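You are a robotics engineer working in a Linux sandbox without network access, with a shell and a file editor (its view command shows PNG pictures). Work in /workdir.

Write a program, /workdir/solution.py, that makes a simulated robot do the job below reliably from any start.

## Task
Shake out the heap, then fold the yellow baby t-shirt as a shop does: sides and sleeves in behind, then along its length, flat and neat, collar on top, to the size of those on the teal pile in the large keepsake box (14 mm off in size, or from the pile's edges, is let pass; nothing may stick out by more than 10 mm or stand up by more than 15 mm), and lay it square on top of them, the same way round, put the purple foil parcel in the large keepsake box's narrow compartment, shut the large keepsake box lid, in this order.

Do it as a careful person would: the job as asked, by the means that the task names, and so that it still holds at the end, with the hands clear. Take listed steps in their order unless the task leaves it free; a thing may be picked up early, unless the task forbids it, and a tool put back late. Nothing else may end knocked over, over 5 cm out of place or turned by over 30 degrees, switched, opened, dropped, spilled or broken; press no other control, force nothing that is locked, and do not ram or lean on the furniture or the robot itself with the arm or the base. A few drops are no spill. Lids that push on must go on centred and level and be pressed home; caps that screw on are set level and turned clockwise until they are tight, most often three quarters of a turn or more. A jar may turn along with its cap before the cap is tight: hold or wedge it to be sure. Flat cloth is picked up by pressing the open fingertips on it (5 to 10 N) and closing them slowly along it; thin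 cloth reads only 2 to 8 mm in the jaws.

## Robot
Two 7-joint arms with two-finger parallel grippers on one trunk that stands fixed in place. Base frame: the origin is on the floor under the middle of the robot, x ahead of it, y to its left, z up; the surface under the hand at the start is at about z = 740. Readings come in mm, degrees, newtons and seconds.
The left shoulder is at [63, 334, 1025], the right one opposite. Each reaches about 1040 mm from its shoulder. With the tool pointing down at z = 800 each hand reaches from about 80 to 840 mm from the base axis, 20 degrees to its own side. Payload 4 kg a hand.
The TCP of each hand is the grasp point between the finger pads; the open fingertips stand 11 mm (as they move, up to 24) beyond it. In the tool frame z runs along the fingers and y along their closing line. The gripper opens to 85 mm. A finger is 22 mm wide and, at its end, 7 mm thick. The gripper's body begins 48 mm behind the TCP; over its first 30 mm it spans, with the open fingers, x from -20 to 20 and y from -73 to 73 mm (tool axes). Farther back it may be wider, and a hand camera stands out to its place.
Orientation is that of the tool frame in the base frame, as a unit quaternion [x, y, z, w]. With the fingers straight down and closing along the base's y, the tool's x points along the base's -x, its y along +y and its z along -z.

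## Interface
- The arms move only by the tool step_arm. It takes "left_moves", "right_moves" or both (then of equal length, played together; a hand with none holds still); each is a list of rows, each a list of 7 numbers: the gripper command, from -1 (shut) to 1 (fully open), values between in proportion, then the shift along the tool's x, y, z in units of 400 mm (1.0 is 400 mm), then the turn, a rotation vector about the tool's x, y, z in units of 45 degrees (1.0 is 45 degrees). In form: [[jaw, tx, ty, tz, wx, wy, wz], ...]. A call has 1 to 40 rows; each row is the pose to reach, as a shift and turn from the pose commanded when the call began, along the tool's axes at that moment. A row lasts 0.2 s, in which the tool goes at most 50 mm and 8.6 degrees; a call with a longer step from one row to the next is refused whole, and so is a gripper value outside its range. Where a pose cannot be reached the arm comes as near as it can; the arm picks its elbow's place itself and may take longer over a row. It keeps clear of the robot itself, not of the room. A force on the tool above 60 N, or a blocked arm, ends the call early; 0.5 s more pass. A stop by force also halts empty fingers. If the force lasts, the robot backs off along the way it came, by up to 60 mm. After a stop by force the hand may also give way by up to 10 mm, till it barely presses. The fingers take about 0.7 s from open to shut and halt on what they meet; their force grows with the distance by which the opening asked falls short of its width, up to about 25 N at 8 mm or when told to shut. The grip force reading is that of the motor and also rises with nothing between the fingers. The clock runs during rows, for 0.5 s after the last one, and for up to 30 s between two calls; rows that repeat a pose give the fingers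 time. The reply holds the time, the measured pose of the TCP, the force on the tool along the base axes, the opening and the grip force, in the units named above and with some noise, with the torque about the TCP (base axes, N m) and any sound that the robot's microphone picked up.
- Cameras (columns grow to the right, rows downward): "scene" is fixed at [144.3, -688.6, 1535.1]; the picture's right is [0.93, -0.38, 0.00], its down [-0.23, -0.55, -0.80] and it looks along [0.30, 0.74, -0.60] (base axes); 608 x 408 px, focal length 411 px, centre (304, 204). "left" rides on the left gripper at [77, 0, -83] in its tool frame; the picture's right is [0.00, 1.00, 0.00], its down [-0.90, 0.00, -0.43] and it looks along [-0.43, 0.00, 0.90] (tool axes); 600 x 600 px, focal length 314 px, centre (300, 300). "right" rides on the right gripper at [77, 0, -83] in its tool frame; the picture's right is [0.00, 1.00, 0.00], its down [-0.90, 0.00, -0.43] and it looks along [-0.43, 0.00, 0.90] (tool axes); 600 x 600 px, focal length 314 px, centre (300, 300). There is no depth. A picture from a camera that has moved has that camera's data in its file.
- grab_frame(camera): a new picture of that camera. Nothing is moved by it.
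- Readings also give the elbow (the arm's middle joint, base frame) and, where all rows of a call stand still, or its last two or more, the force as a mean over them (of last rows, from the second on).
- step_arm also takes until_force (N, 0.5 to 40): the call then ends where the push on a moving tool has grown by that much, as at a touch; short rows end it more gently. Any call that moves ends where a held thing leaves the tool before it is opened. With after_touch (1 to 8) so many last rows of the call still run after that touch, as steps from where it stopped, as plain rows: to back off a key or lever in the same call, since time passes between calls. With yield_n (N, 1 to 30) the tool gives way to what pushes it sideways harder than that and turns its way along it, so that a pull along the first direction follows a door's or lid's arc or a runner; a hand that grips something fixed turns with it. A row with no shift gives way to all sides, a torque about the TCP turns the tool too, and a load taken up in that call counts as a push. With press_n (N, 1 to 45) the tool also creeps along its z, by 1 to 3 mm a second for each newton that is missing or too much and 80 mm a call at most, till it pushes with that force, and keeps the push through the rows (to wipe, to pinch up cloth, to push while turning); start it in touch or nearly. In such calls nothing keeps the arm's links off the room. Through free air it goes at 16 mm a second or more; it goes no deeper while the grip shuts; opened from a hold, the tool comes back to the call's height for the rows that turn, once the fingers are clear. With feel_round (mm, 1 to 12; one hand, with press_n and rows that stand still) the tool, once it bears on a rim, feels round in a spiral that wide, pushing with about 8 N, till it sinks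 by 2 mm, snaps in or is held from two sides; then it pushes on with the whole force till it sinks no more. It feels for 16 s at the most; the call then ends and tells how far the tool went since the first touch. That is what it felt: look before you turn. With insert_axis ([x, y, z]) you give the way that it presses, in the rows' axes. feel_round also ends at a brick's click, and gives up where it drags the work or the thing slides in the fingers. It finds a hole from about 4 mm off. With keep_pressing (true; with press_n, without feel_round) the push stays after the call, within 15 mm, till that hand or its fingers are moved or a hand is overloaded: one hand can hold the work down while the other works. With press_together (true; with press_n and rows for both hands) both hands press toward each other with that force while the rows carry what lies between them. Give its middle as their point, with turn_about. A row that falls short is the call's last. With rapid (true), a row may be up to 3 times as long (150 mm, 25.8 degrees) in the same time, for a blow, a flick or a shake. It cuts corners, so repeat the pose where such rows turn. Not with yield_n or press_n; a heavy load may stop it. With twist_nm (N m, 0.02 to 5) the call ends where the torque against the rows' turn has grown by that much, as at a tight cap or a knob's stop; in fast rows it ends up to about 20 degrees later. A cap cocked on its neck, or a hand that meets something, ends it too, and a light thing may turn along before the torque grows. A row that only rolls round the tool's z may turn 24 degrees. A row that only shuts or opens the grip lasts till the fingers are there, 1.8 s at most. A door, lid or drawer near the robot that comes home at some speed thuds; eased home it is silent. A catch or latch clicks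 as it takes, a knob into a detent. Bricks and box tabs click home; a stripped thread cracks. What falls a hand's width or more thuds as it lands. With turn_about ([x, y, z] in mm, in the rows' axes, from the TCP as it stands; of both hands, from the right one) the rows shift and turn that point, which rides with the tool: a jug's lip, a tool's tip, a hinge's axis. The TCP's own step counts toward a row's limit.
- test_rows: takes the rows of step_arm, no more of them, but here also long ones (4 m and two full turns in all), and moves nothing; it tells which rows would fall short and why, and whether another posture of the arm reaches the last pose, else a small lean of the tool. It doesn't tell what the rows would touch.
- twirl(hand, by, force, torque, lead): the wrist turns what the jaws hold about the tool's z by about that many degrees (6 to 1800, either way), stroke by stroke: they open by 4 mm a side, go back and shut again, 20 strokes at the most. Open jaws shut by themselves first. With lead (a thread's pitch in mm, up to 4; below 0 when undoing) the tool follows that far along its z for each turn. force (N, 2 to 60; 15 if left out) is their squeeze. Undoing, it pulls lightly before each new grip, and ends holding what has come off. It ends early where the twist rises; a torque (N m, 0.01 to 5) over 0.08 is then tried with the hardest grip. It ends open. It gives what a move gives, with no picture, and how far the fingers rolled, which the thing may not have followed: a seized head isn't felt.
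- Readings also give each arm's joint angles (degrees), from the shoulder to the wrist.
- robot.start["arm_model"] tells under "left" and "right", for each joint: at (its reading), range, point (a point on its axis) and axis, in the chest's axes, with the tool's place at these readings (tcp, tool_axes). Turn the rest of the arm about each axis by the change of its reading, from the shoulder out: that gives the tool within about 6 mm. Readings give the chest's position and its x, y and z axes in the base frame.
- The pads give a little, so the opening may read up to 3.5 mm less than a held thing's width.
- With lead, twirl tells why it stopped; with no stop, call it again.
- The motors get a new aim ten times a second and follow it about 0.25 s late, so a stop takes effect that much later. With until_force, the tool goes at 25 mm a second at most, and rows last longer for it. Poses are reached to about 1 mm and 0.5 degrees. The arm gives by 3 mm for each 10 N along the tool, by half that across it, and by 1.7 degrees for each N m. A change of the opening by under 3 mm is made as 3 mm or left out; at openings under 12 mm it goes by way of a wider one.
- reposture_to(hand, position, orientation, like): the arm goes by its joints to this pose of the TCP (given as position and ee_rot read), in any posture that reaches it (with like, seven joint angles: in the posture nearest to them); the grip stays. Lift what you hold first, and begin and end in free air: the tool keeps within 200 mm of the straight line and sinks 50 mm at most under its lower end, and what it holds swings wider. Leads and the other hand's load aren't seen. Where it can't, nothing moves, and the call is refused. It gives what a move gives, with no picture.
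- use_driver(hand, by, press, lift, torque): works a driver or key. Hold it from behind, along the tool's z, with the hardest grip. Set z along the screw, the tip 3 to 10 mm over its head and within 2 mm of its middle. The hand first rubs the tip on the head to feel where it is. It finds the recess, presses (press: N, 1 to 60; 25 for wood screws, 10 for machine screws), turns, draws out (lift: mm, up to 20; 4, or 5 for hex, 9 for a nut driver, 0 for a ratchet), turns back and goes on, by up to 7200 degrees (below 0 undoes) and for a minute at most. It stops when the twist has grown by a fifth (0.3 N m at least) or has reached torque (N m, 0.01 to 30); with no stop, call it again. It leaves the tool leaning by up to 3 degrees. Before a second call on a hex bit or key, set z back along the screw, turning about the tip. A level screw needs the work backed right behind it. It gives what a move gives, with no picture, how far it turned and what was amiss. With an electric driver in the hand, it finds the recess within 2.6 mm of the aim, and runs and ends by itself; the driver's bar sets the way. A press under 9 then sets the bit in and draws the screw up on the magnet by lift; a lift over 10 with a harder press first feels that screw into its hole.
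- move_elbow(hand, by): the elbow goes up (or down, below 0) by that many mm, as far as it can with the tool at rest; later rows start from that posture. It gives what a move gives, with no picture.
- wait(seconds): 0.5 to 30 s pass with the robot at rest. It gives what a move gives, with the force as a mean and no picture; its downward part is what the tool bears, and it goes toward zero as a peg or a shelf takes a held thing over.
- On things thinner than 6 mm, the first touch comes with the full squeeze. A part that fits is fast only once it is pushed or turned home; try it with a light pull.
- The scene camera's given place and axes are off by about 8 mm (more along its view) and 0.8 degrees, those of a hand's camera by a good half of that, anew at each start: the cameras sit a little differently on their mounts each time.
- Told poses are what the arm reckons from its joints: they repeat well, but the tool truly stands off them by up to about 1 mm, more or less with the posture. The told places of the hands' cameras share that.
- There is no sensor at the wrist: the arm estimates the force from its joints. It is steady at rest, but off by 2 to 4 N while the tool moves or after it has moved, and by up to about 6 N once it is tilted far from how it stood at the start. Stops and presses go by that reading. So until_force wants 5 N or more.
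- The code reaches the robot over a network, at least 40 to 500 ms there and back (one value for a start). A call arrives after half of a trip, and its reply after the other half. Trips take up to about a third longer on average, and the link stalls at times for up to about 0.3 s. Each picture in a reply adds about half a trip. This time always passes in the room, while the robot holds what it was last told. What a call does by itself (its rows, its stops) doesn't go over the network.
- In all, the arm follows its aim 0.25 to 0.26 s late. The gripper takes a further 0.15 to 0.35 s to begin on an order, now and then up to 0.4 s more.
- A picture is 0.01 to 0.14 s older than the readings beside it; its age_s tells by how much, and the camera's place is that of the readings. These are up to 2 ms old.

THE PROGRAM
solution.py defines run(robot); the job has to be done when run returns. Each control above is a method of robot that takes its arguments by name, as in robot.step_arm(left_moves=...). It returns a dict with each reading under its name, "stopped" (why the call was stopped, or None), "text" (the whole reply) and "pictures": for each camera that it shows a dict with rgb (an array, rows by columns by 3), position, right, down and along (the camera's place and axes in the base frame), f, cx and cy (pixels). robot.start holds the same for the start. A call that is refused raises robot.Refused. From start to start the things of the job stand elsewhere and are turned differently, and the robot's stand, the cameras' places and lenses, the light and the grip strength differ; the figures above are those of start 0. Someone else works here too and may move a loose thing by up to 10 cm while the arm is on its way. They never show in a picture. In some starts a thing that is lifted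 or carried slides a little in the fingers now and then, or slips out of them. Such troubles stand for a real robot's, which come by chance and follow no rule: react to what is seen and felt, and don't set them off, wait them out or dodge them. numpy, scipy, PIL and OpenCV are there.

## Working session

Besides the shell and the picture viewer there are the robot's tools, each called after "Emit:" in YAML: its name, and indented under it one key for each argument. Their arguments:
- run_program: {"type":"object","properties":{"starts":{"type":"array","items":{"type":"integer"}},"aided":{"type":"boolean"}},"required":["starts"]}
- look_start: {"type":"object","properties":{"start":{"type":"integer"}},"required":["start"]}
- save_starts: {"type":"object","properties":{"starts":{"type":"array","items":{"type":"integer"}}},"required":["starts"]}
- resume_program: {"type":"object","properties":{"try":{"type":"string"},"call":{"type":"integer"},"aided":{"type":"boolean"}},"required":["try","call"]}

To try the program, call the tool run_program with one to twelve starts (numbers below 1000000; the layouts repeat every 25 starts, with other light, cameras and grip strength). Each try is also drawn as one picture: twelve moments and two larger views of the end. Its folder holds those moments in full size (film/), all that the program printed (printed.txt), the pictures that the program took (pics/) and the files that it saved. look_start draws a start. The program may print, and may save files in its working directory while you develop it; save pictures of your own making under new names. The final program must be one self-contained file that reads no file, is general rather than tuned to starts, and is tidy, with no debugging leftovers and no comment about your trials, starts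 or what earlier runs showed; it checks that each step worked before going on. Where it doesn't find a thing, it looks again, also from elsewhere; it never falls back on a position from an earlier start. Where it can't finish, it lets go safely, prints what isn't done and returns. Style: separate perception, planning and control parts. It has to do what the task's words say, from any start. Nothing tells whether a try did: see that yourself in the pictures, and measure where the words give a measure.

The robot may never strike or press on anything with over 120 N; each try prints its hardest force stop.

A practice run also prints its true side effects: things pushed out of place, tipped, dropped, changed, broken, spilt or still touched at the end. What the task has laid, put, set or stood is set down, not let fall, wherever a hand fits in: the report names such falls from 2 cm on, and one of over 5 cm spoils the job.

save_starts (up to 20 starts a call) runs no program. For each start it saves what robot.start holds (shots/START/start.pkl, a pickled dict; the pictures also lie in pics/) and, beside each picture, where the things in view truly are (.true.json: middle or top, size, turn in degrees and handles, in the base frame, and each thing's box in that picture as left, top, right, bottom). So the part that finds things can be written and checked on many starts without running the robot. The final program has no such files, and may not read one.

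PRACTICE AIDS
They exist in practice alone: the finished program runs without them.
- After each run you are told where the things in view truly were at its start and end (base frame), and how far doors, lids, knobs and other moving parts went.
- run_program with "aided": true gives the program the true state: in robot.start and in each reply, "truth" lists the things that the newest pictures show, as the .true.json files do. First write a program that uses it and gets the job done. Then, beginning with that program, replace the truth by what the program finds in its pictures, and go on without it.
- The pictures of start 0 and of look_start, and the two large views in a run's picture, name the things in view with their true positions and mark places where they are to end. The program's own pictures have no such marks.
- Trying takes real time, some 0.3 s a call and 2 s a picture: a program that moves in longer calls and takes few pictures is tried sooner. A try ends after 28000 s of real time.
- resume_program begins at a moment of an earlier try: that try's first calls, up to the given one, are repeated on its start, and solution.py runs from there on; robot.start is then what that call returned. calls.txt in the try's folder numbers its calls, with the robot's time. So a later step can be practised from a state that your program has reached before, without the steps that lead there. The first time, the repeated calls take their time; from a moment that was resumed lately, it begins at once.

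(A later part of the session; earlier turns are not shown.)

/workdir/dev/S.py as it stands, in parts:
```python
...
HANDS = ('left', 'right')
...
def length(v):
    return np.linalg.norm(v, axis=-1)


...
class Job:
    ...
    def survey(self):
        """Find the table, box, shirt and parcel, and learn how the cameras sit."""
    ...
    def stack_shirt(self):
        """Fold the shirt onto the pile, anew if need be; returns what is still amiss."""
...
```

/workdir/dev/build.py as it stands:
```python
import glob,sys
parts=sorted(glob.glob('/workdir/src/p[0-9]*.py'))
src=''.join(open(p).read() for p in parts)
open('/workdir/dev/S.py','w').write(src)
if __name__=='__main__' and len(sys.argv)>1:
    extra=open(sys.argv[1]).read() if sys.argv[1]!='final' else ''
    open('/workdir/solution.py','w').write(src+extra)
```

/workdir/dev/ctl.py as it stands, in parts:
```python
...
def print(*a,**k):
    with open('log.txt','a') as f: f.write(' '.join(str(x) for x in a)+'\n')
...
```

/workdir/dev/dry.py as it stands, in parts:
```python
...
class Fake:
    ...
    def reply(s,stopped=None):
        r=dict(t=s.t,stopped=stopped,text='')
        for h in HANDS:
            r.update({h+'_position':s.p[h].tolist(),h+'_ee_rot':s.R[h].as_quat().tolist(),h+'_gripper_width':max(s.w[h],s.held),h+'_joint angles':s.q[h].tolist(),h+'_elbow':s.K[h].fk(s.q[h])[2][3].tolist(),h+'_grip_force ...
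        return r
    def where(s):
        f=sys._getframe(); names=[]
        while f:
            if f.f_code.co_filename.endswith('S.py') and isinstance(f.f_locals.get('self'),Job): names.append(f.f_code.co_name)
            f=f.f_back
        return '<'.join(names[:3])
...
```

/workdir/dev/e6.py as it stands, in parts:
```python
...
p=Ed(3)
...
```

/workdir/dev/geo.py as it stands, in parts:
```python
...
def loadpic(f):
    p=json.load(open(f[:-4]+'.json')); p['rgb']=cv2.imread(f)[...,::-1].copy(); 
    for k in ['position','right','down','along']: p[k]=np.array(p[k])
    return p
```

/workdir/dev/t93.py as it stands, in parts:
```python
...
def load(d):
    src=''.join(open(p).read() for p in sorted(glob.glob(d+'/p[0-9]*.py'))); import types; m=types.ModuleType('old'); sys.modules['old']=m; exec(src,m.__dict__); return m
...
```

```bash
cd /workdir; cp solution.py dev/solution_038.py; cp -r src dev/src_038; ls -la --time-style=full-iso runs/038_*/film.png; nproc; cat runs/038_start4614/calls.txt | head -150
```

```text
-rw-r--r-- 1 agent agent 1394706 1970-01-01 00:00:00.000000000 +0000 runs/038_start4603/film.png
-rw-r--r-- 1 agent agent 1419864 1970-01-01 00:00:00.000000000 +0000 runs/038_start4604/film.png
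-rw-r--r-- 1 agent agent 1532319 1970-01-01 00:00:00.000000000 +0000 runs/038_start4606/film.png
-rw-r--r-- 1 agent agent 1433127 1970-01-01 00:00:00.000000000 +0000 runs/038_start4609/film.png
-rw-r--r-- 1 agent agent 1447180 1970-01-01 00:00:00.000000000 +0000 runs/038_start4611/film.png
-rw-r--r-- 1 agent agent 1481645 1970-01-01 00:00:00.000000000 +0000 runs/038_start4613/film.png
-rw-r--r-- 1 agent agent 1422097 1970-01-01 00:00:00.000000000 +0000 runs/038_start4614/film.png
-rw-r--r-- 1 agent agent 1402182 1970-01-01 00:00:00.000000000 +0000 runs/038_start4615/film.png
-rw-r--r-- 1 agent agent 1484107 1970-01-01 00:00:00.000000000 +0000 runs/038_start4617/film.png
-rw-r--r-- 1 agent agent 1285576 1970-01-01 00:00:00.000000000 +0000 runs/038_start4618/film.png
-rw-r--r-- 1 agent agent 1395814 1970-01-01 00:00:00.000000000 +0000 runs/038_start4620/film.png
-rw-r--r-- 1 agent agent 1287144 1970-01-01 00:00:00.000000000 +0000 runs/038_start4621/film.png
2
1 6.9 s reposture_to
2 15.7 s reposture_to
3 16.5 s step_arm
4 16.6 s grab_frame
5 16.8 s grab_frame
6 19.5 s step_arm
7 19.6 s grab_frame
8 19.8 s grab_frame
9 24.6 s step_arm
10 24.7 s grab_frame
11 24.8 s grab_frame
12 32.5 s step_arm
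13 32.6 s grab_frame
14 36.3 s step_arm
15 36.4 s grab_frame
16 40.8 s step_arm
17 40.9 s grab_frame
18 43.6 s step_arm
19 43.7 s grab_frame
20 46.2 s step_arm
21 47.0 s step_arm
22 49.5 s step_arm
23 50.5 s step_arm
24 54.1 s step_arm
25 54.2 s grab_frame
26 59.5 s step_arm
27 59.6 s grab_frame
28 60.9 s step_arm
29 61.0 s grab_frame
30 64.7 s step_arm
31 73.7 s step_arm
32 80.3 s step_arm
33 86.6 s step_arm
34 86.7 s grab_frame
35 87.9 s step_arm
36 88.0 s grab_frame
37 89.3 s step_arm
38 89.4 s grab_frame
39 92.2 s step_arm
40 94.0 s step_arm
41 97.2 s step_arm
42 101.1 s step_arm
43 102.0 s move_elbow
44 106.5 s step_arm
45 109.2 s step_arm
46 110.5 s move_elbow
47 115.0 s step_arm
48 116.8 s move_elbow
49 116.9 s grab_frame
50 117.9 s move_elbow
51 118.9 s step_arm
52 119.8 s move_elbow
53 119.9 s grab_frame
54 121.4 s move_elbow
55 125.0 s step_arm
56 133.8 s step_arm
57 135.6 s step_arm
58 136.7 s wait
59 138.1 s step_arm
60 142.0 s step_arm
61 147.3 s reposture_to
62 152.7 s reposture_to
63 154.8 s step_arm
64 155.9 s wait
65 157.7 s step_arm
66 160.1 s step_arm
67 160.2 s grab_frame
68 161.3 s step_arm
69 161.4 s grab_frame
70 165.5 s step_arm
71 165.6 s grab_frame
72 169.4 s step_arm
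73 171.1 s move_elbow
74 180.1 s step_arm
75 184.4 s step_arm
76 185.5 s wait
77 186.3 s step_arm
78 187.3 s step_arm
79 190.3 s step_arm
80 192.7 s step_arm
81 196.6 s step_arm
82 197.7 s wait
83 199.9 s step_arm
84 204.1 s step_arm
85 204.2 s grab_frame
86 205.3 s step_arm
87 205.4 s grab_frame
88 208.9 s step_arm
89 219.0 s step_arm
90 221.4 s step_arm
91 222.6 s wait
92 223.7 s wait
93 225.5 s step_arm
94 228.6 s step_arm
95 228.8 s grab_frame
96 230.6 s step_arm
97 230.7 s grab_frame
98 238.1 s step_arm
99 239.8 s move_elbow
100 244.2 s step_arm
101 249.8 s step_arm
102 250.9 s wait
103 252.0 s wait
104 253.8 s step_arm
105 258.8 s step_arm
106 258.9 s grab_frame
107 260.0 s step_arm
108 260.1 s grab_frame
109 264.8 s step_arm
110 270.9 s step_arm
111 278.0 s step_arm
112 284.0 s step_arm
113 284.1 s grab_frame
114 285.6 s step_arm
115 285.7 s grab_frame
116 286.9 s step_arm
117 287.0 s grab_frame
118 290.5 s step_arm
119 293.4 s step_arm
120 296.6 s step_arm
121 297.6 s wait
122 299.2 s step_arm
123 300.3 s move_elbow
124 303.9 s step_arm
125 305.1 s move_elbow
126 310.1 s reposture_to
127 313.2 s step_arm
128 315.6 s step_arm
129 319.6 s step_arm
130 320.7 s wait
131 322.9 s step_arm
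132 326.6 s step_arm
133 326.8 s grab_frame
134 327.8 s step_arm
135 327.9 s grab_frame
136 332.0 s step_arm
137 336.2 s step_arm
138 339.1 s step_arm
139 340.2 s wait
140 341.3 s wait
141 343.9 s step_arm
142 346.9 s step_arm
143 347.0 s grab_frame
144 348.1 s step_arm
145 349.4 s move_elbow
146 349.5 s grab_frame
147 354.1 s step_arm
148 363.2 s step_arm
149 367.5 s step_arm
150 368.6 s wait
```

View /workdir/runs/038_start4614/film.png

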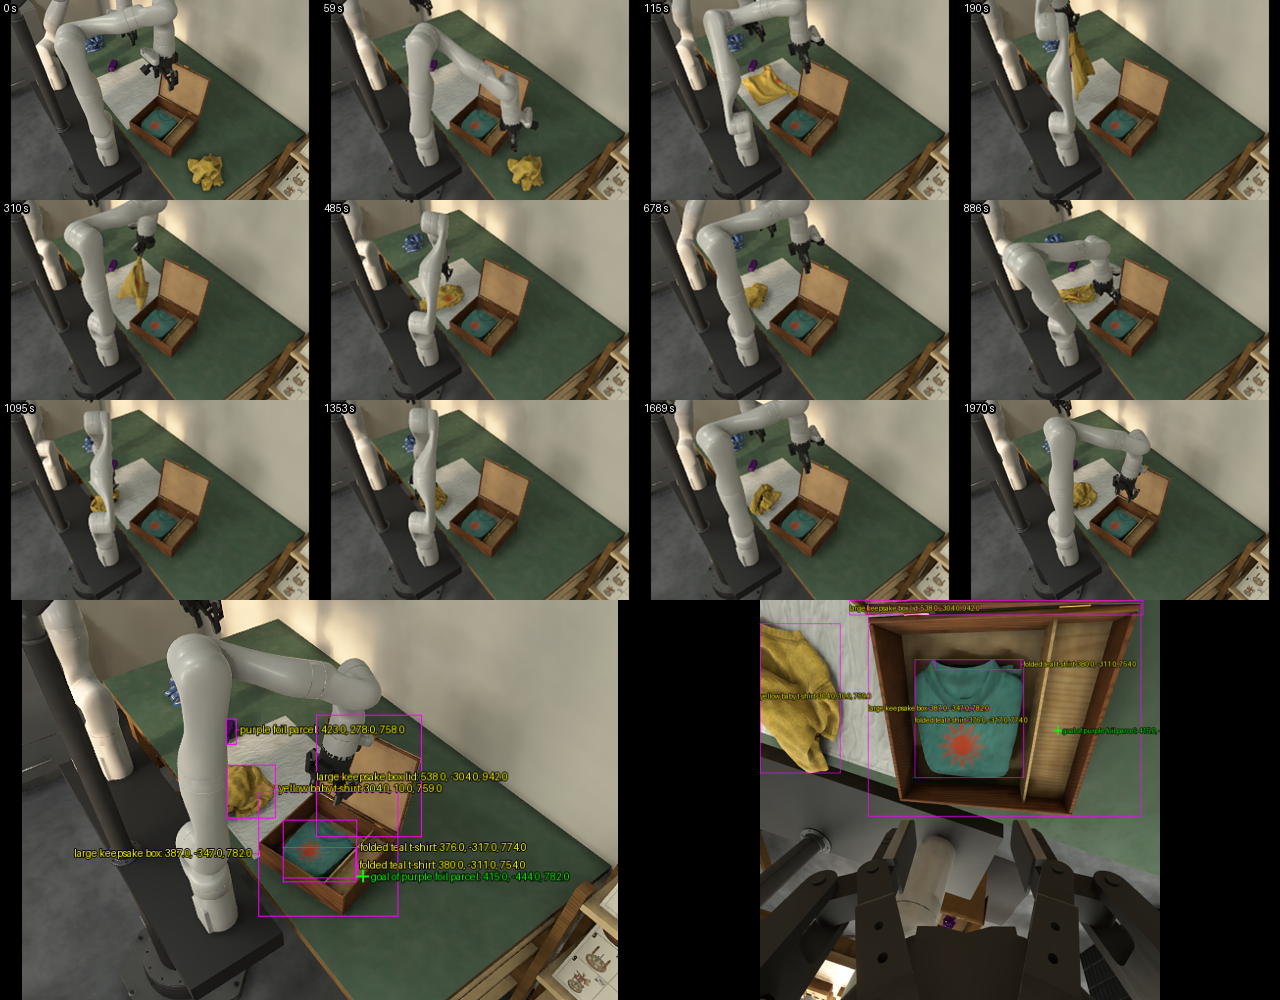

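View /workdir/runs/038_start4611/film.png

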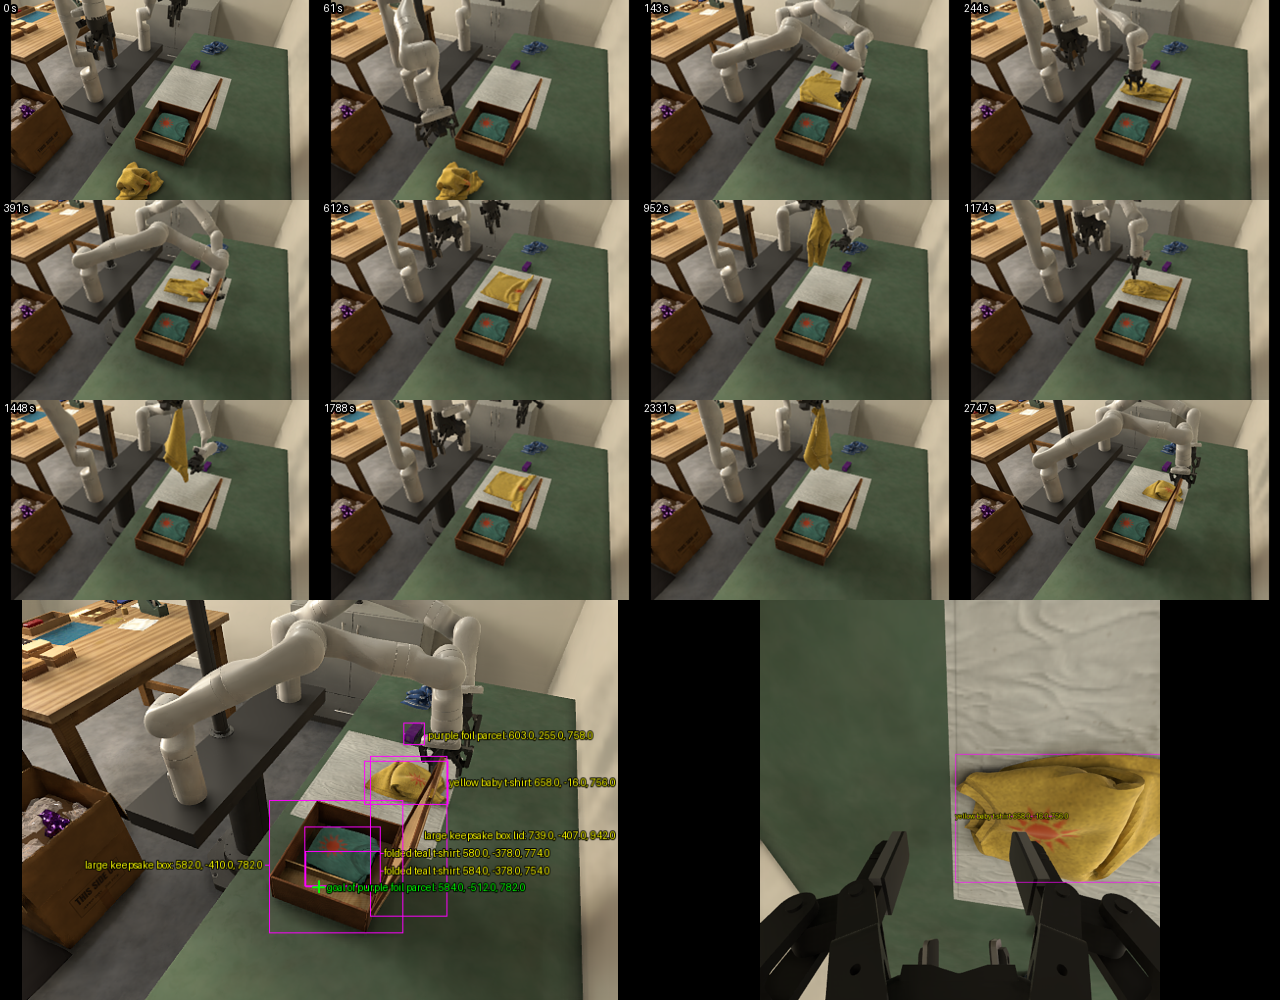

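```bash
cd /workdir; ls runs/038_start4614 | head; ls runs/038_start4614/pics | head -40; ls runs/038_start4611/pics | wc -l; sed -n 1,190p runs/038_start4611/calls.txt | awk '{printf "%s:%s:%s ", $1,$2,substr($4,1,4)} END{print ""}'; cat dev/dry.py; cat dev/v.py; cat dev/mk.sh
```

```text
calls.txt
film
film.png
pics
printed.txt
solution.py
000_left.json
000_left.png
000_right.json
000_right.png
000_scene.json
000_scene.png
006_left.json
006_left.png
007_right.json
007_right.png
009_left.json
009_left.png
010_right.json
010_right.png
013_left.json
013_left.png
014_right.json
014_right.png
017_right.json
017_right.png
019_right.json
019_right.png
022_left.json
022_left.png
024_left.json
024_left.png
032_right.json
032_right.png
035_right.json
035_right.png
037_right.json
037_right.png
046_left.json
046_left.png
048_left.json
048_left.png
050_left.json
050_left.png
065_left.json
065_left.png
544
1:7.2:repo 2:15.9:repo 3:16.8:step 4:17.0:grab 5:17.2:grab 6:20.0:step 7:20.1:grab 8:20.4:grab 9:25.1:step 10:25.3:grab 11:25.5:grab 12:32.3:step 13:32.4:grab 14:36.0:step 15:36.1:grab 16:40.0:step 17:40.2:grab 18:43.1:step 19:43.2:grab 20:45.8:step 21:46.8:step 22:49.4:step 23:50.5:step 24:55.5:step 25:55.7:grab 26:61.0:step 27:61.1:grab 28:62.8:step 29:63.0:grab 30:67.0:step 31:75.9:step 32:82.9:step 33:88.8:step 34:88.9:grab 35:90.2:step 36:90.4:grab 37:91.7:step 38:91.9:grab 39:94.8:step 40:96.6:step 41:100.0:step 42:103.7:step 43:108.7:step 44:111.5:step 45:113.2:move 46:117.1:step 47:117.2:grab 48:118.6:step 49:118.7:grab 50:122.9:step 51:131.4:step 52:135.0:step 53:138.3:step 54:143.3:step 55:146.0:step 56:150.4:step 57:150.6:grab 58:152.6:step 59:152.7:grab 60:157.1:step 61:166.9:step 62:169.4:step 63:171.8:step 64:176.0:step 65:176.2:grab 66:177.4:step 67:177.6:grab 68:180.6:step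 69:189.2:step 70:192.9:step 71:195.3:step 72:198.2:step 73:198.3:grab 74:199.5:step 75:199.7:grab 76:203.0:step 77:207.2:step 78:209.7:step 79:212.2:step 80:215.4:step 81:215.6:grab 82:216.8:step 83:216.9:grab 84:219.8:step 85:229.0:step 86:233.2:step 87:235.9:step 88:238.7:step 89:238.8:grab 90:240.2:step 91:240.4:grab 92:244.3:step 93:246.2:move 94:249.5:step 95:253.1:step 96:253.2:grab 97:254.5:step 98:254.6:grab 99:257.2:step 100:265.9:step 101:270.6:step 102:272.8:step 103:273.0:grab 104:274.2:step 105:274.4:grab 106:277.4:step 107:277.5:grab 108:283.8:step 109:292.3:step 110:296.0:step 111:303.9:step 112:307.4:move 113:309.2:step 114:309.3:grab 115:309.5:grab 116:314.9:step 117:315.0:grab 118:315.3:grab 119:319.6:step 120:319.8:grab 121:320.0:grab 122:323.5:step 123:328.6:step 124:328.8:grab 125:329.0:grab 126:332.4:step 127:338.5:step 128:338.7:grab 129:338.9:grab 130:342.3:step 131:346.0:step 132:351.7:step 133:352.9:wait 134:354.1:wait 135:356.4:step 136:360.0:step 137:360.1:grab 138:361.3:step 139:361.5:grab 140:363.4:step 141:363.5:grab 142:367.9:step 143:377.6:step 144:379.4:step 145:383.1:step 146:386.9:step 147:391.4:step 148:394.9:step 149:399.5:step 150:399.6:grab 151:400.9:step 152:401.0:grab 153:405.5:step 154:415.2:step 155:421.1:step 156:427.1:step 157:427.2:grab 158:429.3:step 159:429.5:grab 160:431.1:step 161:431.2:grab 162:435.0:step 163:437.1:step 164:438.7:step 165:440.7:step 166:440.8:grab 167:442.4:step 168:442.5:grab 169:444.6:step 170:444.8:grab 171:448.1:step 172:450.0:step 173:451.6:step 174:453.4:step 175:453.5:grab 176:454.9:step 177:455.0:grab 178:456.4:step 179:456.5:grab 180:459.7:step 181:465.4:step 182:468.2:step 183:471.2:step 184:475.4:step 185:478.1:step 186:479.6:move 187:484.0:step 188:484.2:grab 189:486.2:step 190:486.3:grab 
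"""kinematic dry run of the whole job with scripted perception"""
import build,sys,time,pickle,numpy as np,cv2,json
import S
from S import *
from kin import Kin
from geo import load
from scipy.spatial.transform import Rotation as Rot
np.set_printoptions(precision=0,suppress=True,linewidth=200)
EDGE=json.load(open('/workdir/dev/edges.json'))
class Fake:
    class Refused(Exception): pass
    def __init__(s,n):
        s.start,s.T=load(n); s.K={h:Kin(s.start,h) for h in HANDS}
        s.q={h:np.array(s.start[h+'_joint angles']) for h in HANDS}; s.w={h:85 for h in HANDS}; s.t=0; s.n=0
        s.p={h:np.array(s.start[h+'_position']) for h in HANDS}; s.R={h:Rot.from_quat(s.start[h+'_ee_rot']) for h in HANDS}
        s.issues=[]; s.job=None; s.held=3.; s.drift=0
    def reply(s,stopped=None):
        r=dict(t=s.t,stopped=stopped,text='')
        for h in HANDS:
            r.update({h+'_position':s.p[h].tolist(),h+'_ee_rot':s.R[h].as_quat().tolist(),h+'_gripper_width':max(s.w[h],s.held),h+'_joint angles':s.q[h].tolist(),h+'_elbow':s.K[h].fk(s.q[h])[2][3].tolist(),h+'_grip_force':10.})
        return r
    def where(s):
        f=sys._getframe(); names=[]
        while f:
            if f.f_code.co_filename.endswith('S.py') and isinstance(f.f_locals.get('self'),Job): names.append(f.f_code.co_name)
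            f=f.f_back
        return '<'.join(names[:3])
    def step_arm(s,left_moves=None,right_moves=None,rapid=False,until_force=None):
        M={h:m for h,m in(('left',left_moves),('right',right_moves)) if m}; p0=dict(s.p); R0=dict(s.R); bad={}; worst=[99,99]
        n=len(next(iter(M.values()))); stopped=None
        if until_force and 'take_parcel' not in s.where(): n=max(1,n-(7 if n<17 else 3)); stopped='touch'
        for i in range(n):
            B=[]
            for h,m in M.items():
                r=np.array(m[i]); p=p0[h]+R0[h].apply(r[1:4]*400); R=R0[h]*Rot.from_rotvec(r[4:]*45,degrees=True); f=3 if rapid else 1
                if np.linalg.norm(p-s.p[h])>50*f or np.degrees((s.R[h].inv()*R).magnitude())>8.6*f: bad['long']=(h,i,np.linalg.norm(p-s.p[h]).round(),np.degrees((s.R[h].inv()*R).magnitude()).round(1))
                q,ok=s.K[h].ik(p,R.as_matrix(),s.q[h],iters=12,margin=.5); s.p[h]=p; s.R[h]=R; s.w[h]=(r[0]+1)*42.5
                # pull the elbow back up, as the planner assumes
                x=pose_of(p+TIP*R.apply([0,0,1]),R.as_matrix(),0.); arm=s.job.planner.arms[h]; e=arm.links(x,tool_axes(x))[0]
                _,_,P,A=s.K[h].fk(q); s.drift=max(s.drift,length(P[3]-e))
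                if ELBOW:
                    Jm=np.vstack([np.cross(A,p-P).T/300,A.T]); null=np.linalg.svd(Jm)[2][-1]; de=np.cross(A[:3],P[3]-P[:3]).T@null[:3]
                    q=np.clip(q+np.degrees(np.clip(de@(e-P[3])/(de@de+300),-.08,.08))*null,s.K[h].lo+1,s.K[h].hi-1); q,ok=s.K[h].ik(p,R.as_matrix(),q,iters=8,margin=.5)
                s.q[h]=q
                if not ok: bad.setdefault('reach',(h,i,p.round(),q.round()))
            for h in HANDS:
                R=s.R[h].as_matrix(); x=pose_of(s.p[h]+TIP*R[:,2],R,0.); P=s.K[h].fk(s.q[h])[2]
                B.append(s.job.planner.arms[h].spheres(x,R,P[3],P[5],s.w[h]))
                if 'shut_lid'!=s.where()[:8]: worst[0]=min(worst[0],s.job.planner.room.clearance(*B[-1]))
                trunk=(length(B[-1][0][:-2,:2])-B[-1][1][:-2]-110)[B[-1][0][:-2,2]<1150]
                if len(trunk) and trunk.min()<0: bad['trunk']=(h,trunk.min().round())
            worst[1]=min(worst[1],Planner.gap(*B)); s.t+=.2
        s.t+=1; s.n+=1
        if worst[0]<6 and not(until_force or '_parcel' in s.where()): bad['room']=round(worst[0])
        if worst[1]<5: bad['gap']=round(worst[1])
        if bad: s.issues.append((s.n,s.where(),bad))
        return s.reply(stopped)
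    def reposture_to(s,hand,position,orientation,like):
        s.p[hand]=np.array(position); s.R[hand]=Rot.from_quat(orientation); s.q[hand],ok=s.K[hand].ik(s.p[hand],s.R[hand].as_matrix(),like); return s.reply()
    def move_elbow(s,hand,by): return s.reply()
    def wait(s,seconds): return s.reply()
    def grab_frame(s,camera):
        R=s.R[camera]; return dict(pictures={camera:dict(position=s.p[camera]+R.apply([77,0,-83]),right=R.apply([0,1,0]),down=R.apply([-.9,0,-.43]),along=R.apply([-.43,0,.9]),f=314,cx=300,cy=300)})
def poly_fp(pts,printed=0):
    F=Footprint.__new__(Footprint); pts=np.array(pts); F.chart=c=Chart(Frame(pts.mean(0),0.),360,360,1.)
    m=np.zeros(c.u.shape,np.uint8); cv2.fillPoly(m,[((pts-c.frame.origin)[:,:2]+360).astype(np.int32)],1); F.mask=m>0
    F.area=F.mask.sum(); F.cut_off=False; F.print_area=printed; F.middle=c.points[F.mask].mean(0); F.rim=resample(c.place(outline(F.mask)))
    F.depths=distance_transform_edt(F.mask)-distance_transform_edt(~F.mask); return F
FULL=[(12,0),(1,45),(31,98),(85,200),(135,170),(145,128),(355,128),(355,0)]; FOLDED=[(12,0),(1,45),(20,80),(355,80),(355,0)]; HALF=[(12,0),(1,45),(20,80),(180,80),(180,0)]
CORNER=[(12,0),(1,45),(31,98),(85,200),(135,170),(145,120),(355,72),(355,0)]; FOLDED=[(12,0),(1,45),(20,76),(160,84),(355,72),(355,0)]; NEAT=[(12,0),(1,45),(20,75),(355,72),(355,0)]
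def sym(l,r): return np.array(l+[(u,-v) for u,v in r[::-1]],float)
def dry(n):
    R=Fake(n); T=R.T; nar=T["large keepsake box's narrow compartment"]; a=nar['yaw']+90; box=Frame(np.array(nar['top'])+101*heading(a+90),a); box.origin[2]=740
    pc=T['purple foil parcel']; heap=np.r_[T['yellow baby t-shirt']['centre'][:2],740.]; J=R.job=Job(R); st=dict(k=0)
    S.find_table=lambda *a:(EDGE[n],1100,-1000,1100); S.locate_box=lambda *a:box; S.refine_box=lambda *a:box; S.find_pile=lambda *a:Frame(box.at(-3,32,44),box.yaw)
    S.find_parcel=lambda *a:J.parcel or Frame(np.r_[pc['centre'][:2],740.],pc['yaw']); S.locate_shirt=lambda *a:heap if J.shirt is None else J.shirt; S.calibrate_mount=lambda *a:np.zeros(6)
    S.pile_moved=lambda *a,**k:False; S.nearest_cloth=lambda *a:130.; S.parcel_in_slot=S.lid_is_shut=lambda *a:True
    class K(Stack):
        def __init__(s,*a): s.top=30.; s.errors=dict(shape=.5,size=5.); s.errors['standing up']=[19,14,10][min(st.setdefault('s',0),2)]; st['s']+=1; s.surface=np.array([[-55.,0,25],[0,0,25],[52,50,18],[52,-50,18]]); s.bounds=np.array([[-85.,-80],[90,80]])
        def bumps(s,*a): return [(-40,40),(60,-40),(-56,-48),(66,48)]
    S.Stack=K
    def hsf(ps,pile,held):
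        k=st['h']=st.get('h',0)+1
        if k==1: print('   view',[p.project(pile.at(-98.,s*np.array([32.,58,85]),14.)).round().astype(int).tolist() for p,s in zip(ps,(1,-1))])
        return [Frame(pile.at(6.,6.*SG),pile.yaw-7*SG),None,pile][min(k-1,2)]
    S.held_shirt_frame=hsf
    S.hanging_tips=lambda p,g:[g+[45,50,-DROP]]
    def fp(*a):
        k=st['k']; st['k']+=1; L=J.lane; O=Frame(L.at(55,0),L.yaw)
        if SHOULDER and k==2: return poly_fp(O.at(*sym(*[[(a,b) if a<355 else (310,b) for a,b in FULL]]*2).T))
        if SHOULDER and k==3: return poly_fp(Frame(L.at(400,0),L.yaw+180).at(*sym(FULL,FULL).T),300)
        if SHOULDER and k>3: k-=2
        if k==0: return poly_fp([heap+d for d in ([-35,-95,0],[25,-105,0],[90,-50,0],[95,70,0],[0,85,0],[-70,80,0],[-60,-20,0])])
        if k==1: return poly_fp(L.at(*sym(*[[(70,0),(70,128),(290,128),(300,180),(350,175),(300,0)]]*2).T),300)
        return poly_fp(O.at(*[sym(FULL,FULL),sym(FULL,CORNER),sym(FULL,FOLDED),sym(CORNER,FOLDED),sym(FOLDED,FOLDED),sym(NEAT,NEAT),sym(NEAT,NEAT)][k-2].T))
    S.Footprint=fp
    op=J.put_down_cloth
    def put():
        if not sys.exc_info()[1]: print('   PUT DOWN',R.where())
        if sys.exc_info()[1]: import traceback; print('   SETBACK',sys.exc_info()[1],[x.name for x in traceback.extract_tb(sys.exc_info()[2])]); raise Setback('x') if 0 else KeyError
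        op()
    J.put_down_cloth=put
    osc=J.smooth_collar
    def sc():
        try: osc()
        except Setback as e: print('   collar:',e)
    J.smooth_collar=sc
    t=time.time(); err=''
    try:
        for f in STEPS:
            R.held=38.8 if f=='stow_parcel' else 3.
            getattr(J,f)()
    except (Setback,KeyError) as e:
        import traceback; err='FAIL %s @ %s'%(e,'>'.join(x.name for x in traceback.extract_tb(sys.exc_info()[2])[1:]))
    print(n,'lane',J.lane.origin,J.lane.yaw,'boxleft %.0f'%box.at(0,138)[1],'yaw %.0f'%wrap(box.yaw),'parcel',J.lane.local(np.array(pc['centre']))[:2],'calls',R.n,'t %.0f cpu %.0f drift %.0f'%(R.t,time.time()-t,R.drift),err,flush=True)
    for i in R.issues[:5]: print('    ',*i)
    return J,R
import os; SG=float(os.environ.get('SG',1)); DROP=float(os.environ.get('DROP',345)); SHOULDER=True; ELBOW=True; STEPS=['survey','stack_shirt','stow_parcel','shut_lid']
if __name__=='__main__':
    if sys.argv[1]!='all': STEPS=['survey']+sys.argv[1].split(',')
    for n in map(int,sys.argv[2:]): dry(n)
FOLDING_ROUNDS = 1
SPREADING_MOVES = 5
Job.take_shirt_back = lambda self: None
_wrap(None, 'spread_cuffs', lambda r, *a: r and _r(r))
_wrap(None, 'held_shirt_frame', lambda r, p, pile, held: (r and (_r(pile.local(r.origin)[:2]), _r(wrap(r.yaw - pile.yaw))), 'held', _r(pile.local(held))))
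_wrap(Job, 'smooth_collar', lambda r, *a: 'done')
_old_lg = Job.let_go
def _lg(self, opening):
    log('   # let_go', repr(sys.exc_info()[1])[:120], where()[:3]); return _old_lg(self, opening)
Job.let_go = _lg
def variant(job): return ['survey', 'stack_shirt', 'stow_parcel', 'shut_lid']
#!/bin/bash
cd /workdir/dev && cat tail.py logs.py $1 > /tmp/tail_all.py && python3 build.py /tmp/tail_all.py && python3 -m py_compile /workdir/solution.py && echo built
```

```bash
cd /workdir; ls dev; cat dev/rr.py | head -60
```

```text
S.py
__pycache__
build.py
clr.py
ctl.py
dry.py
dryv.py
e1.py
e10.py
e11.py
e12.py
e13.py
e14.py
e15.py
e2.py
e200.py
e3.py
e30.py
e31.py
e32.py
e4.py
e5.py
e6.py
ed.py
edges.json
ev.py
exp005.py
exp006.py
exp007.py
exp010.py
fake.py
geo.py
kin.py
lastpics.py
lg.py
logs.py
looks.py
mk.sh
mkr.sh
mkres.py
mont.py
relief.py
res_state.py
rr.py
show.py
solution_038.py
src_023
src_034
src_035
src_036
src_037
src_038
summ.py
sv.py
t1.py
t10.py
t11.py
t12.py
t12e.py
t13.py
t14.py
t15.py
t16.py
t17.py
t2.py
t20.py
t21.py
t22.py
t23.py
t24.py
t25.py
t26.py
t27.py
t28.py
t29.py
t3.py
t30.py
t31.py
t32.py
t33.py
t34.py
t35.py
t36.py
t37.py
t4.py
t40.py
t41.py
t42.py
t43.py
t44.py
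t45.py
t46.py
t47.py
t48.py
t5.py
t50.py
t51.py
t52.py
t53.py
t54.py
t55.py
t56.py
t57.py
t58.py
t59.py
t6.py
t60.py
t61.py
t62.py
t63.py
t64.py
t65.py
t66.py
t7.py
t70.py
t71.py
t72.py
t73.py
t74.py
t8.py
t80.py
t81.py
t82.py
t83.py
t84.py
t85.py
t86.py
t9.py
t90.py
t91.py
t92.py
t93.py
t94.py
t95.py
tail.py
v.py
vlib.py
vr.py
import sys,glob,pickle,numpy as np,cv2,os
sys.path.insert(0,'/workdir/dev')
import build
from S import *
from geo import loadpic
from mont import montage
from show import topview
np.set_printoptions(precision=1,suppress=True,linewidth=220)
SH='yellow baby t-shirt'
class Run:
    def __init__(s,n,k='*'):
        s.n=n; s.dir=sorted(glob.glob(f'/workdir/runs/{k}_start{n}'))[-1]; s.rec=pickle.load(open(s.dir+'/rec.pkl','rb'))
        fs=sorted((f for f in glob.glob(s.dir+'/pics/*.png') if '/000_' not in f and 'scene' not in f),key=lambda f:int(os.path.basename(f).split('_')[0]))
        fs=fs[1:] if len(fs)==len(s.rec)+1 else fs
        for r,f in zip(s.rec,fs): r['file']=f
    def file(s,r): return r['file']
    def pic(s,r): return Picture(loadpic(s.file(r)),r['mount'])
    def sel(s,*names): return [r for r in s.rec if all(n in r['where'] for n in names)]
    def st(s,r,k):
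        v=r['state'][k]; return Frame(*v) if k in('box','pile','parcel','lane') and v is not None else v
    def fp(s,r):
        p=s.pic(r); a=(s.st(r,'bounds'),s.st(r,'box')); m=locate_shirt([p],s.st(r,'table'),*a); return Footprint([p],m,*a)
def starts(k): return sorted(int(d.split('start')[1]) for d in glob.glob(f'/workdir/runs/{k:03d}_start*'))
```

```bash
cd /workdir/dev; cat kin.py | head -50; grep -n "def load" -A12 geo.py | head -50; cat mont.py | head -20; cat > replay.py <<'E'
"""replay a recorded try's pictures through the program, with a kinematic robot"""
import sys,glob,os,json,re
import dry
from dry import *
from geo import loadpic
class Rep(Fake):
    def __init__(s,n,run='038'):
        Fake.__init__(s,n%25); s.dir=f'/workdir/runs/{run}_start{n}'
        s.files=sorted((f for f in glob.glob(s.dir+'/pics/*.png') if '/000_' not in f and 'scene' not in f),key=lambda f:int(os.path.basename(f).split('_')[0]))
        s.calls=[l.split() for l in open(s.dir+'/calls.txt')]; s.k=0; s.f=0; s.show=range(0); s.stop=10**9; s.log=[]
    def tick(s,name,info=''):
        while s.calls[s.k][3] in('move_elbow',) or (s.calls[s.k][3]=='reposture_to' and name!='reposture_to'):
            if s.k+1 in s.show: print(s.k+1,'   real',s.calls[s.k][3])
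            s.k+=1
        real=s.calls[s.k]; s.k+=1
        if s.k in s.show or real[3]!=name: print(s.k,'%5.1f'%(float(real[1])-float(s.calls[s.k-2][1])),name[:4],s.where(),info,flush=True)
        if real[3]!=name or s.k>=s.stop: print('DIVERGED' if real[3]!=name else 'stop',real); raise KeyError
    def step_arm(s,**kw):
        t=s.t; ni=len(s.issues); r=Fake.step_arm(s,**kw)
        hs=[h for h in HANDS if kw.get(h+'_moves')]
        s.log.append((s.k+1,kw,{h:s.q[h].copy() for h in HANDS}))
        s.tick('step_arm','[%.1f] '%(s.t-t)+' '.join('%s p%s q%s'%(h[0],s.p[h].round(),s.q[h].round()) for h in hs)+str(s.issues[ni:] or ''))
        return r
    def move_elbow(s,hand,by): return s.reply()
    def reposture_to(s,**kw):
        r=Fake.reposture_to(s,**kw)
        if s.k<2: s.tick('reposture_to')
        return r
    def wait(s,seconds): s.tick('wait'); return s.reply()
    def grab_frame(s,camera):
        f=s.files[s.f]; s.f+=1; raw=loadpic(f); R=s.R[camera]
        s.tick('grab_frame',os.path.basename(f)+' off %.0f'%length(np.array(raw['position'])-s.p[camera]-R.apply([77,0,-83])))
        return dict(pictures={camera:raw})
def replay(n,show,stop,run='038',hook=None):
    R=Rep(n,run); R.show=show; R.stop=stop; J=R.job=Job(R)
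    of=J.feel_table
    def ft(): of(); J.table=740.
    J.feel_table=ft
    if hook: hook(J,R)
    try:
        J.survey(); print('lane',J.lane.origin,J.lane.yaw,'bounds',np.array(J.bounds),'box',J.box.origin,J.box.yaw); J.stack_shirt()
    except KeyError: pass
    return J,R
if __name__=='__main__':
    n,a,b=map(int,sys.argv[1:4]); replay(n,range(a,b+1),b)
E
(timeout 200 python3 replay.py 4614 24 66 > /tmp/r14.txt 2>&1 &) ; timeout 200 python3 replay.py 4611 105 134; cat /tmp/r14.txt
```

```text
import numpy as np
from scipy.spatial.transform import Rotation as Rot
def skew(a): return np.array([[0,-a[2],a[1]],[a[2],0,-a[0]],[-a[1],a[0],0]])
def rotvec(R):
    v=np.array([R[2,1]-R[1,2],R[0,2]-R[2,0],R[1,0]-R[0,1]])/2; s=np.linalg.norm(v); c=(np.trace(R)-1)/2
    if c<-0.99: return Rot.from_matrix(R).as_rotvec()
    return v*(np.arctan2(s,c)/s) if s>1e-9 else v
class Kin:
    def __init__(s,start,hand):
        m=start['arm_model'][hand]; C=np.array(start['chest axes'],float).T; o=np.array(start['chest position'],float)
        s.at=np.array(m['at']); s.lo,s.hi=np.array(m['range']).T
        s.pt=np.array(m['point'])@C.T+o; ax=np.array(m['axis'])@C.T; s.ax=ax/np.linalg.norm(ax,axis=1)[:,None]
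        s.tcp=C@np.array(m['tcp'])+o; s.R0=Rot.from_matrix(C@np.array(m['tool_axes']).T).as_matrix()
        s.K=[skew(a) for a in s.ax]; s.K2=[k@k for k in s.K]; s.shoulder=s.pt[1]; s.hand=hand
    def fk(s,q):
        d=np.radians(np.asarray(q)-s.at); R=np.eye(3); t=np.zeros(3); P=np.empty((7,3)); A=np.empty((7,3))
        for i in range(7):
            P[i]=R@s.pt[i]+t; A[i]=R@s.ax[i]
            R=R@(np.eye(3)+np.sin(d[i])*s.K[i]+(1-np.cos(d[i]))*s.K2[i]); t=P[i]-R@s.pt[i]
        return R@s.tcp+t,R@s.R0,P,A
    def ik(s,p,R,q,iters=40,margin=3):
        q=np.array(q,float)
        for it in range(iters):
            p0,R0,P,A=s.fk(q); e=np.r_[(p-p0)/300,rotvec(R@R0.T)]
            n=np.linalg.norm(e)
            if n<5e-4: break
            Jm=np.vstack([np.cross(A,p0-P).T/300,A.T]); e=e*min(1,0.4/n)
            free=np.ones(7)
            for _ in range(3):
                Jf=Jm*free; dq=np.degrees(Jf.T@np.linalg.solve(Jf@Jf.T+1e-3*np.eye(6),e))
                stuck=((q>=s.hi-margin-1e-6)&(dq>0))|((q<=s.lo+margin+1e-6)&(dq<0))
                if not stuck.any(): break
                free[stuck]=0
            q=np.clip(q+dq,s.lo+margin,s.hi-margin)
        return q,n<3e-3
20:def load(s):
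21-    st=pickle.load(open(f'/workdir/shots/{s}/start.pkl','rb'))
22-    T={}
23-    for c in ['scene','left','right']:
24-        for t in json.load(open(f'/workdir/shots/{s}/pics/000_{c}.true.json'))['things']:
25-            T.setdefault(t['name'],t)
26-    return st,T
27:def loadpic(f):
28-    p=json.load(open(f[:-4]+'.json')); p['rgb']=cv2.imread(f)[...,::-1].copy(); 
29-    for k in ['position','right','down','along']: p[k]=np.array(p[k])
30-    return p
import cv2,numpy as np,sys
def montage(files,cols,out,scale=1.0,labels=None):
    ims=[]
    for i,f in enumerate(files):
        im=cv2.imread(f) if isinstance(f,str) else f
        im=cv2.resize(im,None,fx=scale,fy=scale,interpolation=cv2.INTER_AREA if scale<1 else cv2.INTER_CUBIC)
        lab=labels[i] if labels else (f if isinstance(f,str) else str(i))
        cv2.putText(im,str(lab)[-40:],(3,14),cv2.FONT_HERSHEY_SIMPLEX,0.45,(0,0,255),1)
        ims.append(im)
    h=max(i.shape[0] for i in ims); w=max(i.shape[1] for i in ims)
    rows=(len(ims)+cols-1)//cols
    M=np.zeros((rows*h,cols*w,3),np.uint8)
    for i,im in enumerate(ims):
        M[i//cols*h:i//cols*h+im.shape[0],i%cols*w:i%cols*w+im.shape[1]]=im
    cv2.imwrite(out,M)
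if __name__=='__main__':
    montage(sys.argv[4:],int(sys.argv[2]),sys.argv[1],float(sys.argv[3]))
31   8.9 grab inspect<box_view<measure_box 046_left.png off 746
DIVERGED ['31', '75.9', 's', 'step_arm']
24   3.6 step send<inspect<box_view [2.8] l p[ 397.  230. 1184.] q[ 24.  -0.   6.  82.   3.  91. -38.] r p[ 326. -359. 1131.] q[-10. -12.  -1. 102.  -1.  82.  24.]
25   0.1 grab inspect<box_view<measure_box 032_right.png off 1
lane [196.  -4. 740.] 8.0 bounds [ 196.  997. -819.  840.] box [ 386. -347.  740.] 15.962211857390242
26   5.3 step send<inspect<shirt_outline [2.8] l p[ 397.  230. 1184.] q[ 23.  -0.   5.  82.   3.  91. -38.] r p[ 346. -624.  993.] q[-40.   9.   7. 108.  -2.  52.   2.]
27   0.1 grab inspect<shirt_outline<spread_shirt 035_right.png off 2
28   1.3 step send<inspect<shirt_outline [1.6] l p[ 397.  230. 1184.] q[ 23.  -0.   4.  82.   3.  91. -38.] r p[ 310. -697.  988.] q[-65.  22.   4.  93. -21.  68.  32.]
29   0.1 grab inspect<shirt_outline<spread_shirt 037_right.png off 3
30   3.7 step take_cloth<take_end<lay_by_ends [3.2] l p[ 397.  230. 1184.] q[ 22.  -0.   3.  82.   3.  91. -38.] r p[ 329. -732.  824.] q[-55.  38.   3.  97.  -2.  45.  79.]
31   9.0 step take_cloth<take_end<lay_by_ends [3.6] r p[ 329. -732.  768.] q[-55.  44.   2.  99.  -3.  37.  79.]
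32   6.6 step carry_cloth<hang_up<lay_by_ends [7.0] l p[ 397.  306. 1184.] q[  2.  -2.  -2.  84.   0.  90. -24.] r p[ 415.  -73. 1264.] q[-23.  -3. -23.  93. -55.  77.  97.]
33   6.3 step catch_low_end<lay_by_ends<spread_shirt [6.4] l p[607. 153. 915.] q[ -9.  79.   2.  48. -72. 114. 132.]
34   0.1 grab catch_low_end<lay_by_ends<spread_shirt 046_left.png off 1
35   1.2 step catch_low_end<lay_by_ends<spread_shirt [1.6] l p[513. 187. 915.] q[-14.  70.   1.  75. -61. 110. 150.]
36   0.1 grab catch_low_end<lay_by_ends<spread_shirt 048_left.png off 0
37   1.3 step catch_low_end<lay_by_ends<spread_shirt [1.6] l p[419. 222. 915.] q[-21.  64.   1.  93. -51. 105. 164.]
38   0.1 grab catch_low_end<lay_by_ends<spread_shirt 050_left.png off 1
39   2.8 step catch_low_end<lay_by_ends<spread_shirt [3.0] l p[470.  -5. 920.] q[  6.  65.   1.  89. -77.  97. 155.]
40   1.8 step catch_low_end<lay_by_ends<spread_shirt [1.2] l p[470.  -5. 920.] q[  6.  65.   1.  89. -77.  97. 155.]
41   3.2 step carry_cloth<shake_and_lay<lay_by_ends [3.6] l p[ 315.  188. 1173.] q[ 11.  -9.   0.  94. -17.  89.  71.] r p[ 364. -157. 1173.] q[  7.   2.  -7.  84. -18.  92.  83.]
42   3.9 step shake_and_lay<lay_by_ends<spread_shirt [2.6] l p[ 266.  182. 1173.] q[ 17. -16.   1.  99. -16.  89.  65.] r p[ 314. -164. 1173.] q[ 13.  -5.  -2.  91. -18.  92.  83.]
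```

```bash
cd /workdir/dev; sleep 5; tail -n +21 /tmp/r14.txt; timeout 100 python3 replay.py 4611 22 34; ls ../shots | head -80 | tr '\n' ' '; python3 - <<'E'
import pickle
st=pickle.load(open('/workdir/shots/14/start.pkl','rb'))
print(st['arm_model']['left']['range'], st['arm_model']['right']['range'])
E
```

```text
43    real move_elbow
44   4.5 step carry_cloth<shake_and_lay<lay_by_ends [4.6] l p[491. 213. 775.] q[  4.  40.   1. 112. -39.  30. 114.] r p[ 537. -119.  775.] q[31. 50.  1. 85. 14. 51. 58.]
45   2.7 step shake_and_lay<lay_by_ends<spread_shirt [2.4] l p[504. 215. 835.] q[  4.  34.   2. 108. -30.  39. 103.] r p[ 550. -118.  835.] q[31. 45.  1. 80. 13. 60. 61.]
46    real move_elbow
47   4.5 step send<inspect<shirt_outline [4.8] l p[ 359.   27. 1147.] q[ 51.  11.   1.  76.   6.  88. -57.] r p[ 397. -332. 1184.] q[  8.  -3.   8.  84.   0.  90. -20.]
48    real move_elbow
49   0.1 grab inspect<shirt_outline<spread_shirt 065_left.png off 2
50    real move_elbow
51   1.0 step send<inspect<shirt_outline [1.4] l p[ 416.   27. 1152.] q[ 41.  22.   1.  60.  -1.  99. -48.] r p[ 397. -332. 1184.] q[  1.  -2.   2.  84.  -0.  90. -19.]
52    real move_elbow
53   0.1 grab inspect<shirt_outline<spread_shirt 069_left.png off 2
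54    real move_elbow
55   3.6 step take_cloth<take_edge<lay_by_edge [3.8] l p[299. 172. 824.] q[ 28.  21.   1. 135. -13.  24.  88.] r p[282. -42. 824.] q[ 48.  26.  -2. 124.  -4.  26.  39.]
56   8.8 step take_cloth<take_edge<lay_by_edge [3.6] l p[299. 172. 769.] q[ 29.  31.   2. 138. -30.  12. 106.] r p[282. -42. 769.] q[ 51.  34.   2. 126. -14.  16.  49.]
57   1.8 step carry_cloth<shake_and_lay<lay_by_edge [3.2] l p[ 325.  122. 1154.] q[37.  1.  3. 86. -4. 90. 58.] r p[ 355.  -91. 1154.] q[37.  7.  2. 79. -5. 91. 63.]
58   1.1 step shake_and_lay<lay_by_edge<lay_by_hem [2.6] l p[ 275.  115. 1154.] q[43. -4.  3. 91. -4. 90. 51.] r p[ 305.  -98. 1154.] q[41.  1.  2. 86. -4. 90. 59.]
DIVERGED ['58', '136.7', 's', 'wait']
22   2.6 step feel_table<survey [2.4] l p[543. -42. 764.] q[ 38.  57.   1.  68.  -1.  55. -37.]
23   1.1 step feel_table<survey [1.4] l p[543. -42. 819.] q[ 38.  53.   1.  66.  -1.  61. -37.]
24   5.0 step send<inspect<box_view [3.2] l p[ 397.  230. 1184.] q[ 23.  -0.   4.  82.   3.  91. -38.] r p[ 496. -412. 1131.] q[-10.  12.   3.  78.  -2.  82.  17.]
25   0.2 grab inspect<box_view<measure_box 032_right.png off 1
26   5.3 step send<inspect<box_view [1.4] l p[ 397.  230. 1184.] q[ 22.  -0.   4.  82.   3.  91. -38.] r p[ 503. -413. 1191.] q[-10.  14.   3.  64.  -2.  94.  16.]
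27   0.1 grab inspect<box_view<measure_box 035_right.png off 362
28   1.7 step send<inspect<box_view [1.6] l p[ 397.  230. 1184.] q[ 22.  -0.   4.  82.   3.  91. -38.] r p[ 496. -412. 1091.] q[-10.  12.   3.  85.  -2.  75.  17.]
29   0.2 grab inspect<box_view<measure_box 037_right.png off 431
30   4.0 step send<inspect<box_view [1.6] l p[ 397.  230. 1184.] q[ 22.  -0.   3.  82.   3.  91. -38.] r p[ 496. -411. 1231.] q[-10.  14.   3.  56.  -3. 102.  16.]
31   8.9 grab inspect<box_view<measure_box 046_left.png off 746
DIVERGED ['31', '75.9', 's', 'step_arm']
0 1 10 11 12 13 14 15 16 17 18 19 2 20 21 22 23 24 3 4 5 6 7 8 9 [[-175.0, 175.0], [-126.0, 126.0], [-175.0, 175.0], [2.0, 145.0], [-175.0, 175.0], [-117.0, 117.0], [-175.0, 175.0]] [[-175.0, 175.0], [-126.0, 126.0], [-175.0, 175.0], [2.0, 145.0], [-175.0, 175.0], [-117.0, 117.0], [-175.0, 175.0]]
```

```bash
cd /workdir/dev; for d in ../runs/038_*; do echo $d $(grep -c move_elbow $d/calls.txt) $(grep -c reposture $d/calls.txt) $(grep -c wait $d/calls.txt) $(grep move_elbow $d/calls.txt | head -12 | cut -d' ' -f1 | tr '\n' ' '); done
cat > t100.py <<'E'
from replay import *
def hook(J,R):
    orb=S.refine_box; ofp=S.find_pile; om=S.minimize
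    def mn(*a,**k):
        r=om(*a,**k); print('   fit',r.x.round(1),round(r.fun,3)); return r
    S.minimize=mn
    def rb(p,g):
        r=orb(p,g); print('refine',[(x.origin,x.yaw) for x in g],r); return r
    def fp(p,b):
        r=ofp(p,b); print('pile',r); return r
    S.refine_box=rb; S.find_pile=fp
replay(4611,range(24,27),26,hook=hook)
E
python3 t100.py; cd ..; python3 dev/mont.py view/a.png 4 0.55 runs/038_start4611/pics/032_right.png $(ls runs/038_start4611/pics/*.png | grep -v 000_ | sort -V | sed -n 33,43p)
```

```text
../runs/038_start4603 8 2 0 50 64 75 92 107 111 124 127
../runs/038_start4604 8 2 0 43 46 73 82 96 115 132 141
../runs/038_start4606 13 2 2 50 112 134 158 177 180 270 292 326 330 340 343
../runs/038_start4609 18 2 0 92 111 115 133 136 153 166 198 209 230 251 252
../runs/038_start4611 38 2 9 45 93 112 186 198 203 233 256 258 262 271 280
../runs/038_start4613 8 2 0 50 72 94 115 116 133 136 153
../runs/038_start4614 57 5 129 43 46 48 50 52 54 73 99 123 125 145 160
../runs/038_start4615 16 2 4 33 61 72 105 115 167 171 177 196 217 226 250
../runs/038_start4617 32 2 0 45 64 75 97 115 119 132 143 162 182 202 221
../runs/038_start4618 15 2 0 45 56 65 74 76 78 82 94 100 103 111 115
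../runs/038_start4620 9 2 0 63 72 89 95 97 99 130 141 148
../runs/038_start4621 9 2 0 50 72 94 115 128 131 138 155 156
24   5.0 step send<inspect<box_view [3.2] l p[ 397.  230. 1184.] q[ 23.  -0.   4.  82.   3.  91. -38.] r p[ 496. -412. 1131.] q[-10.  12.   3.  78.  -2.  82.  17.]
25   0.2 grab inspect<box_view<measure_box 032_right.png off 1
   fit [ 8. -2. -5.] -0.194
   fit [ 8. -2. -6.] -0.299
refine [(array([ 578., -412.,  740.]), 4), (array([ 571., -410.,  740.]), 4)] None
26   5.3 step send<inspect<box_view [1.4] l p[ 397.  230. 1184.] q[ 22.  -0.   4.  82.   3.  91. -38.] r p[ 503. -413. 1191.] q[-10.  14.   3.  64.  -2.  94.  16.]
stop ['26', '61.0', 's', 'step_arm']
```

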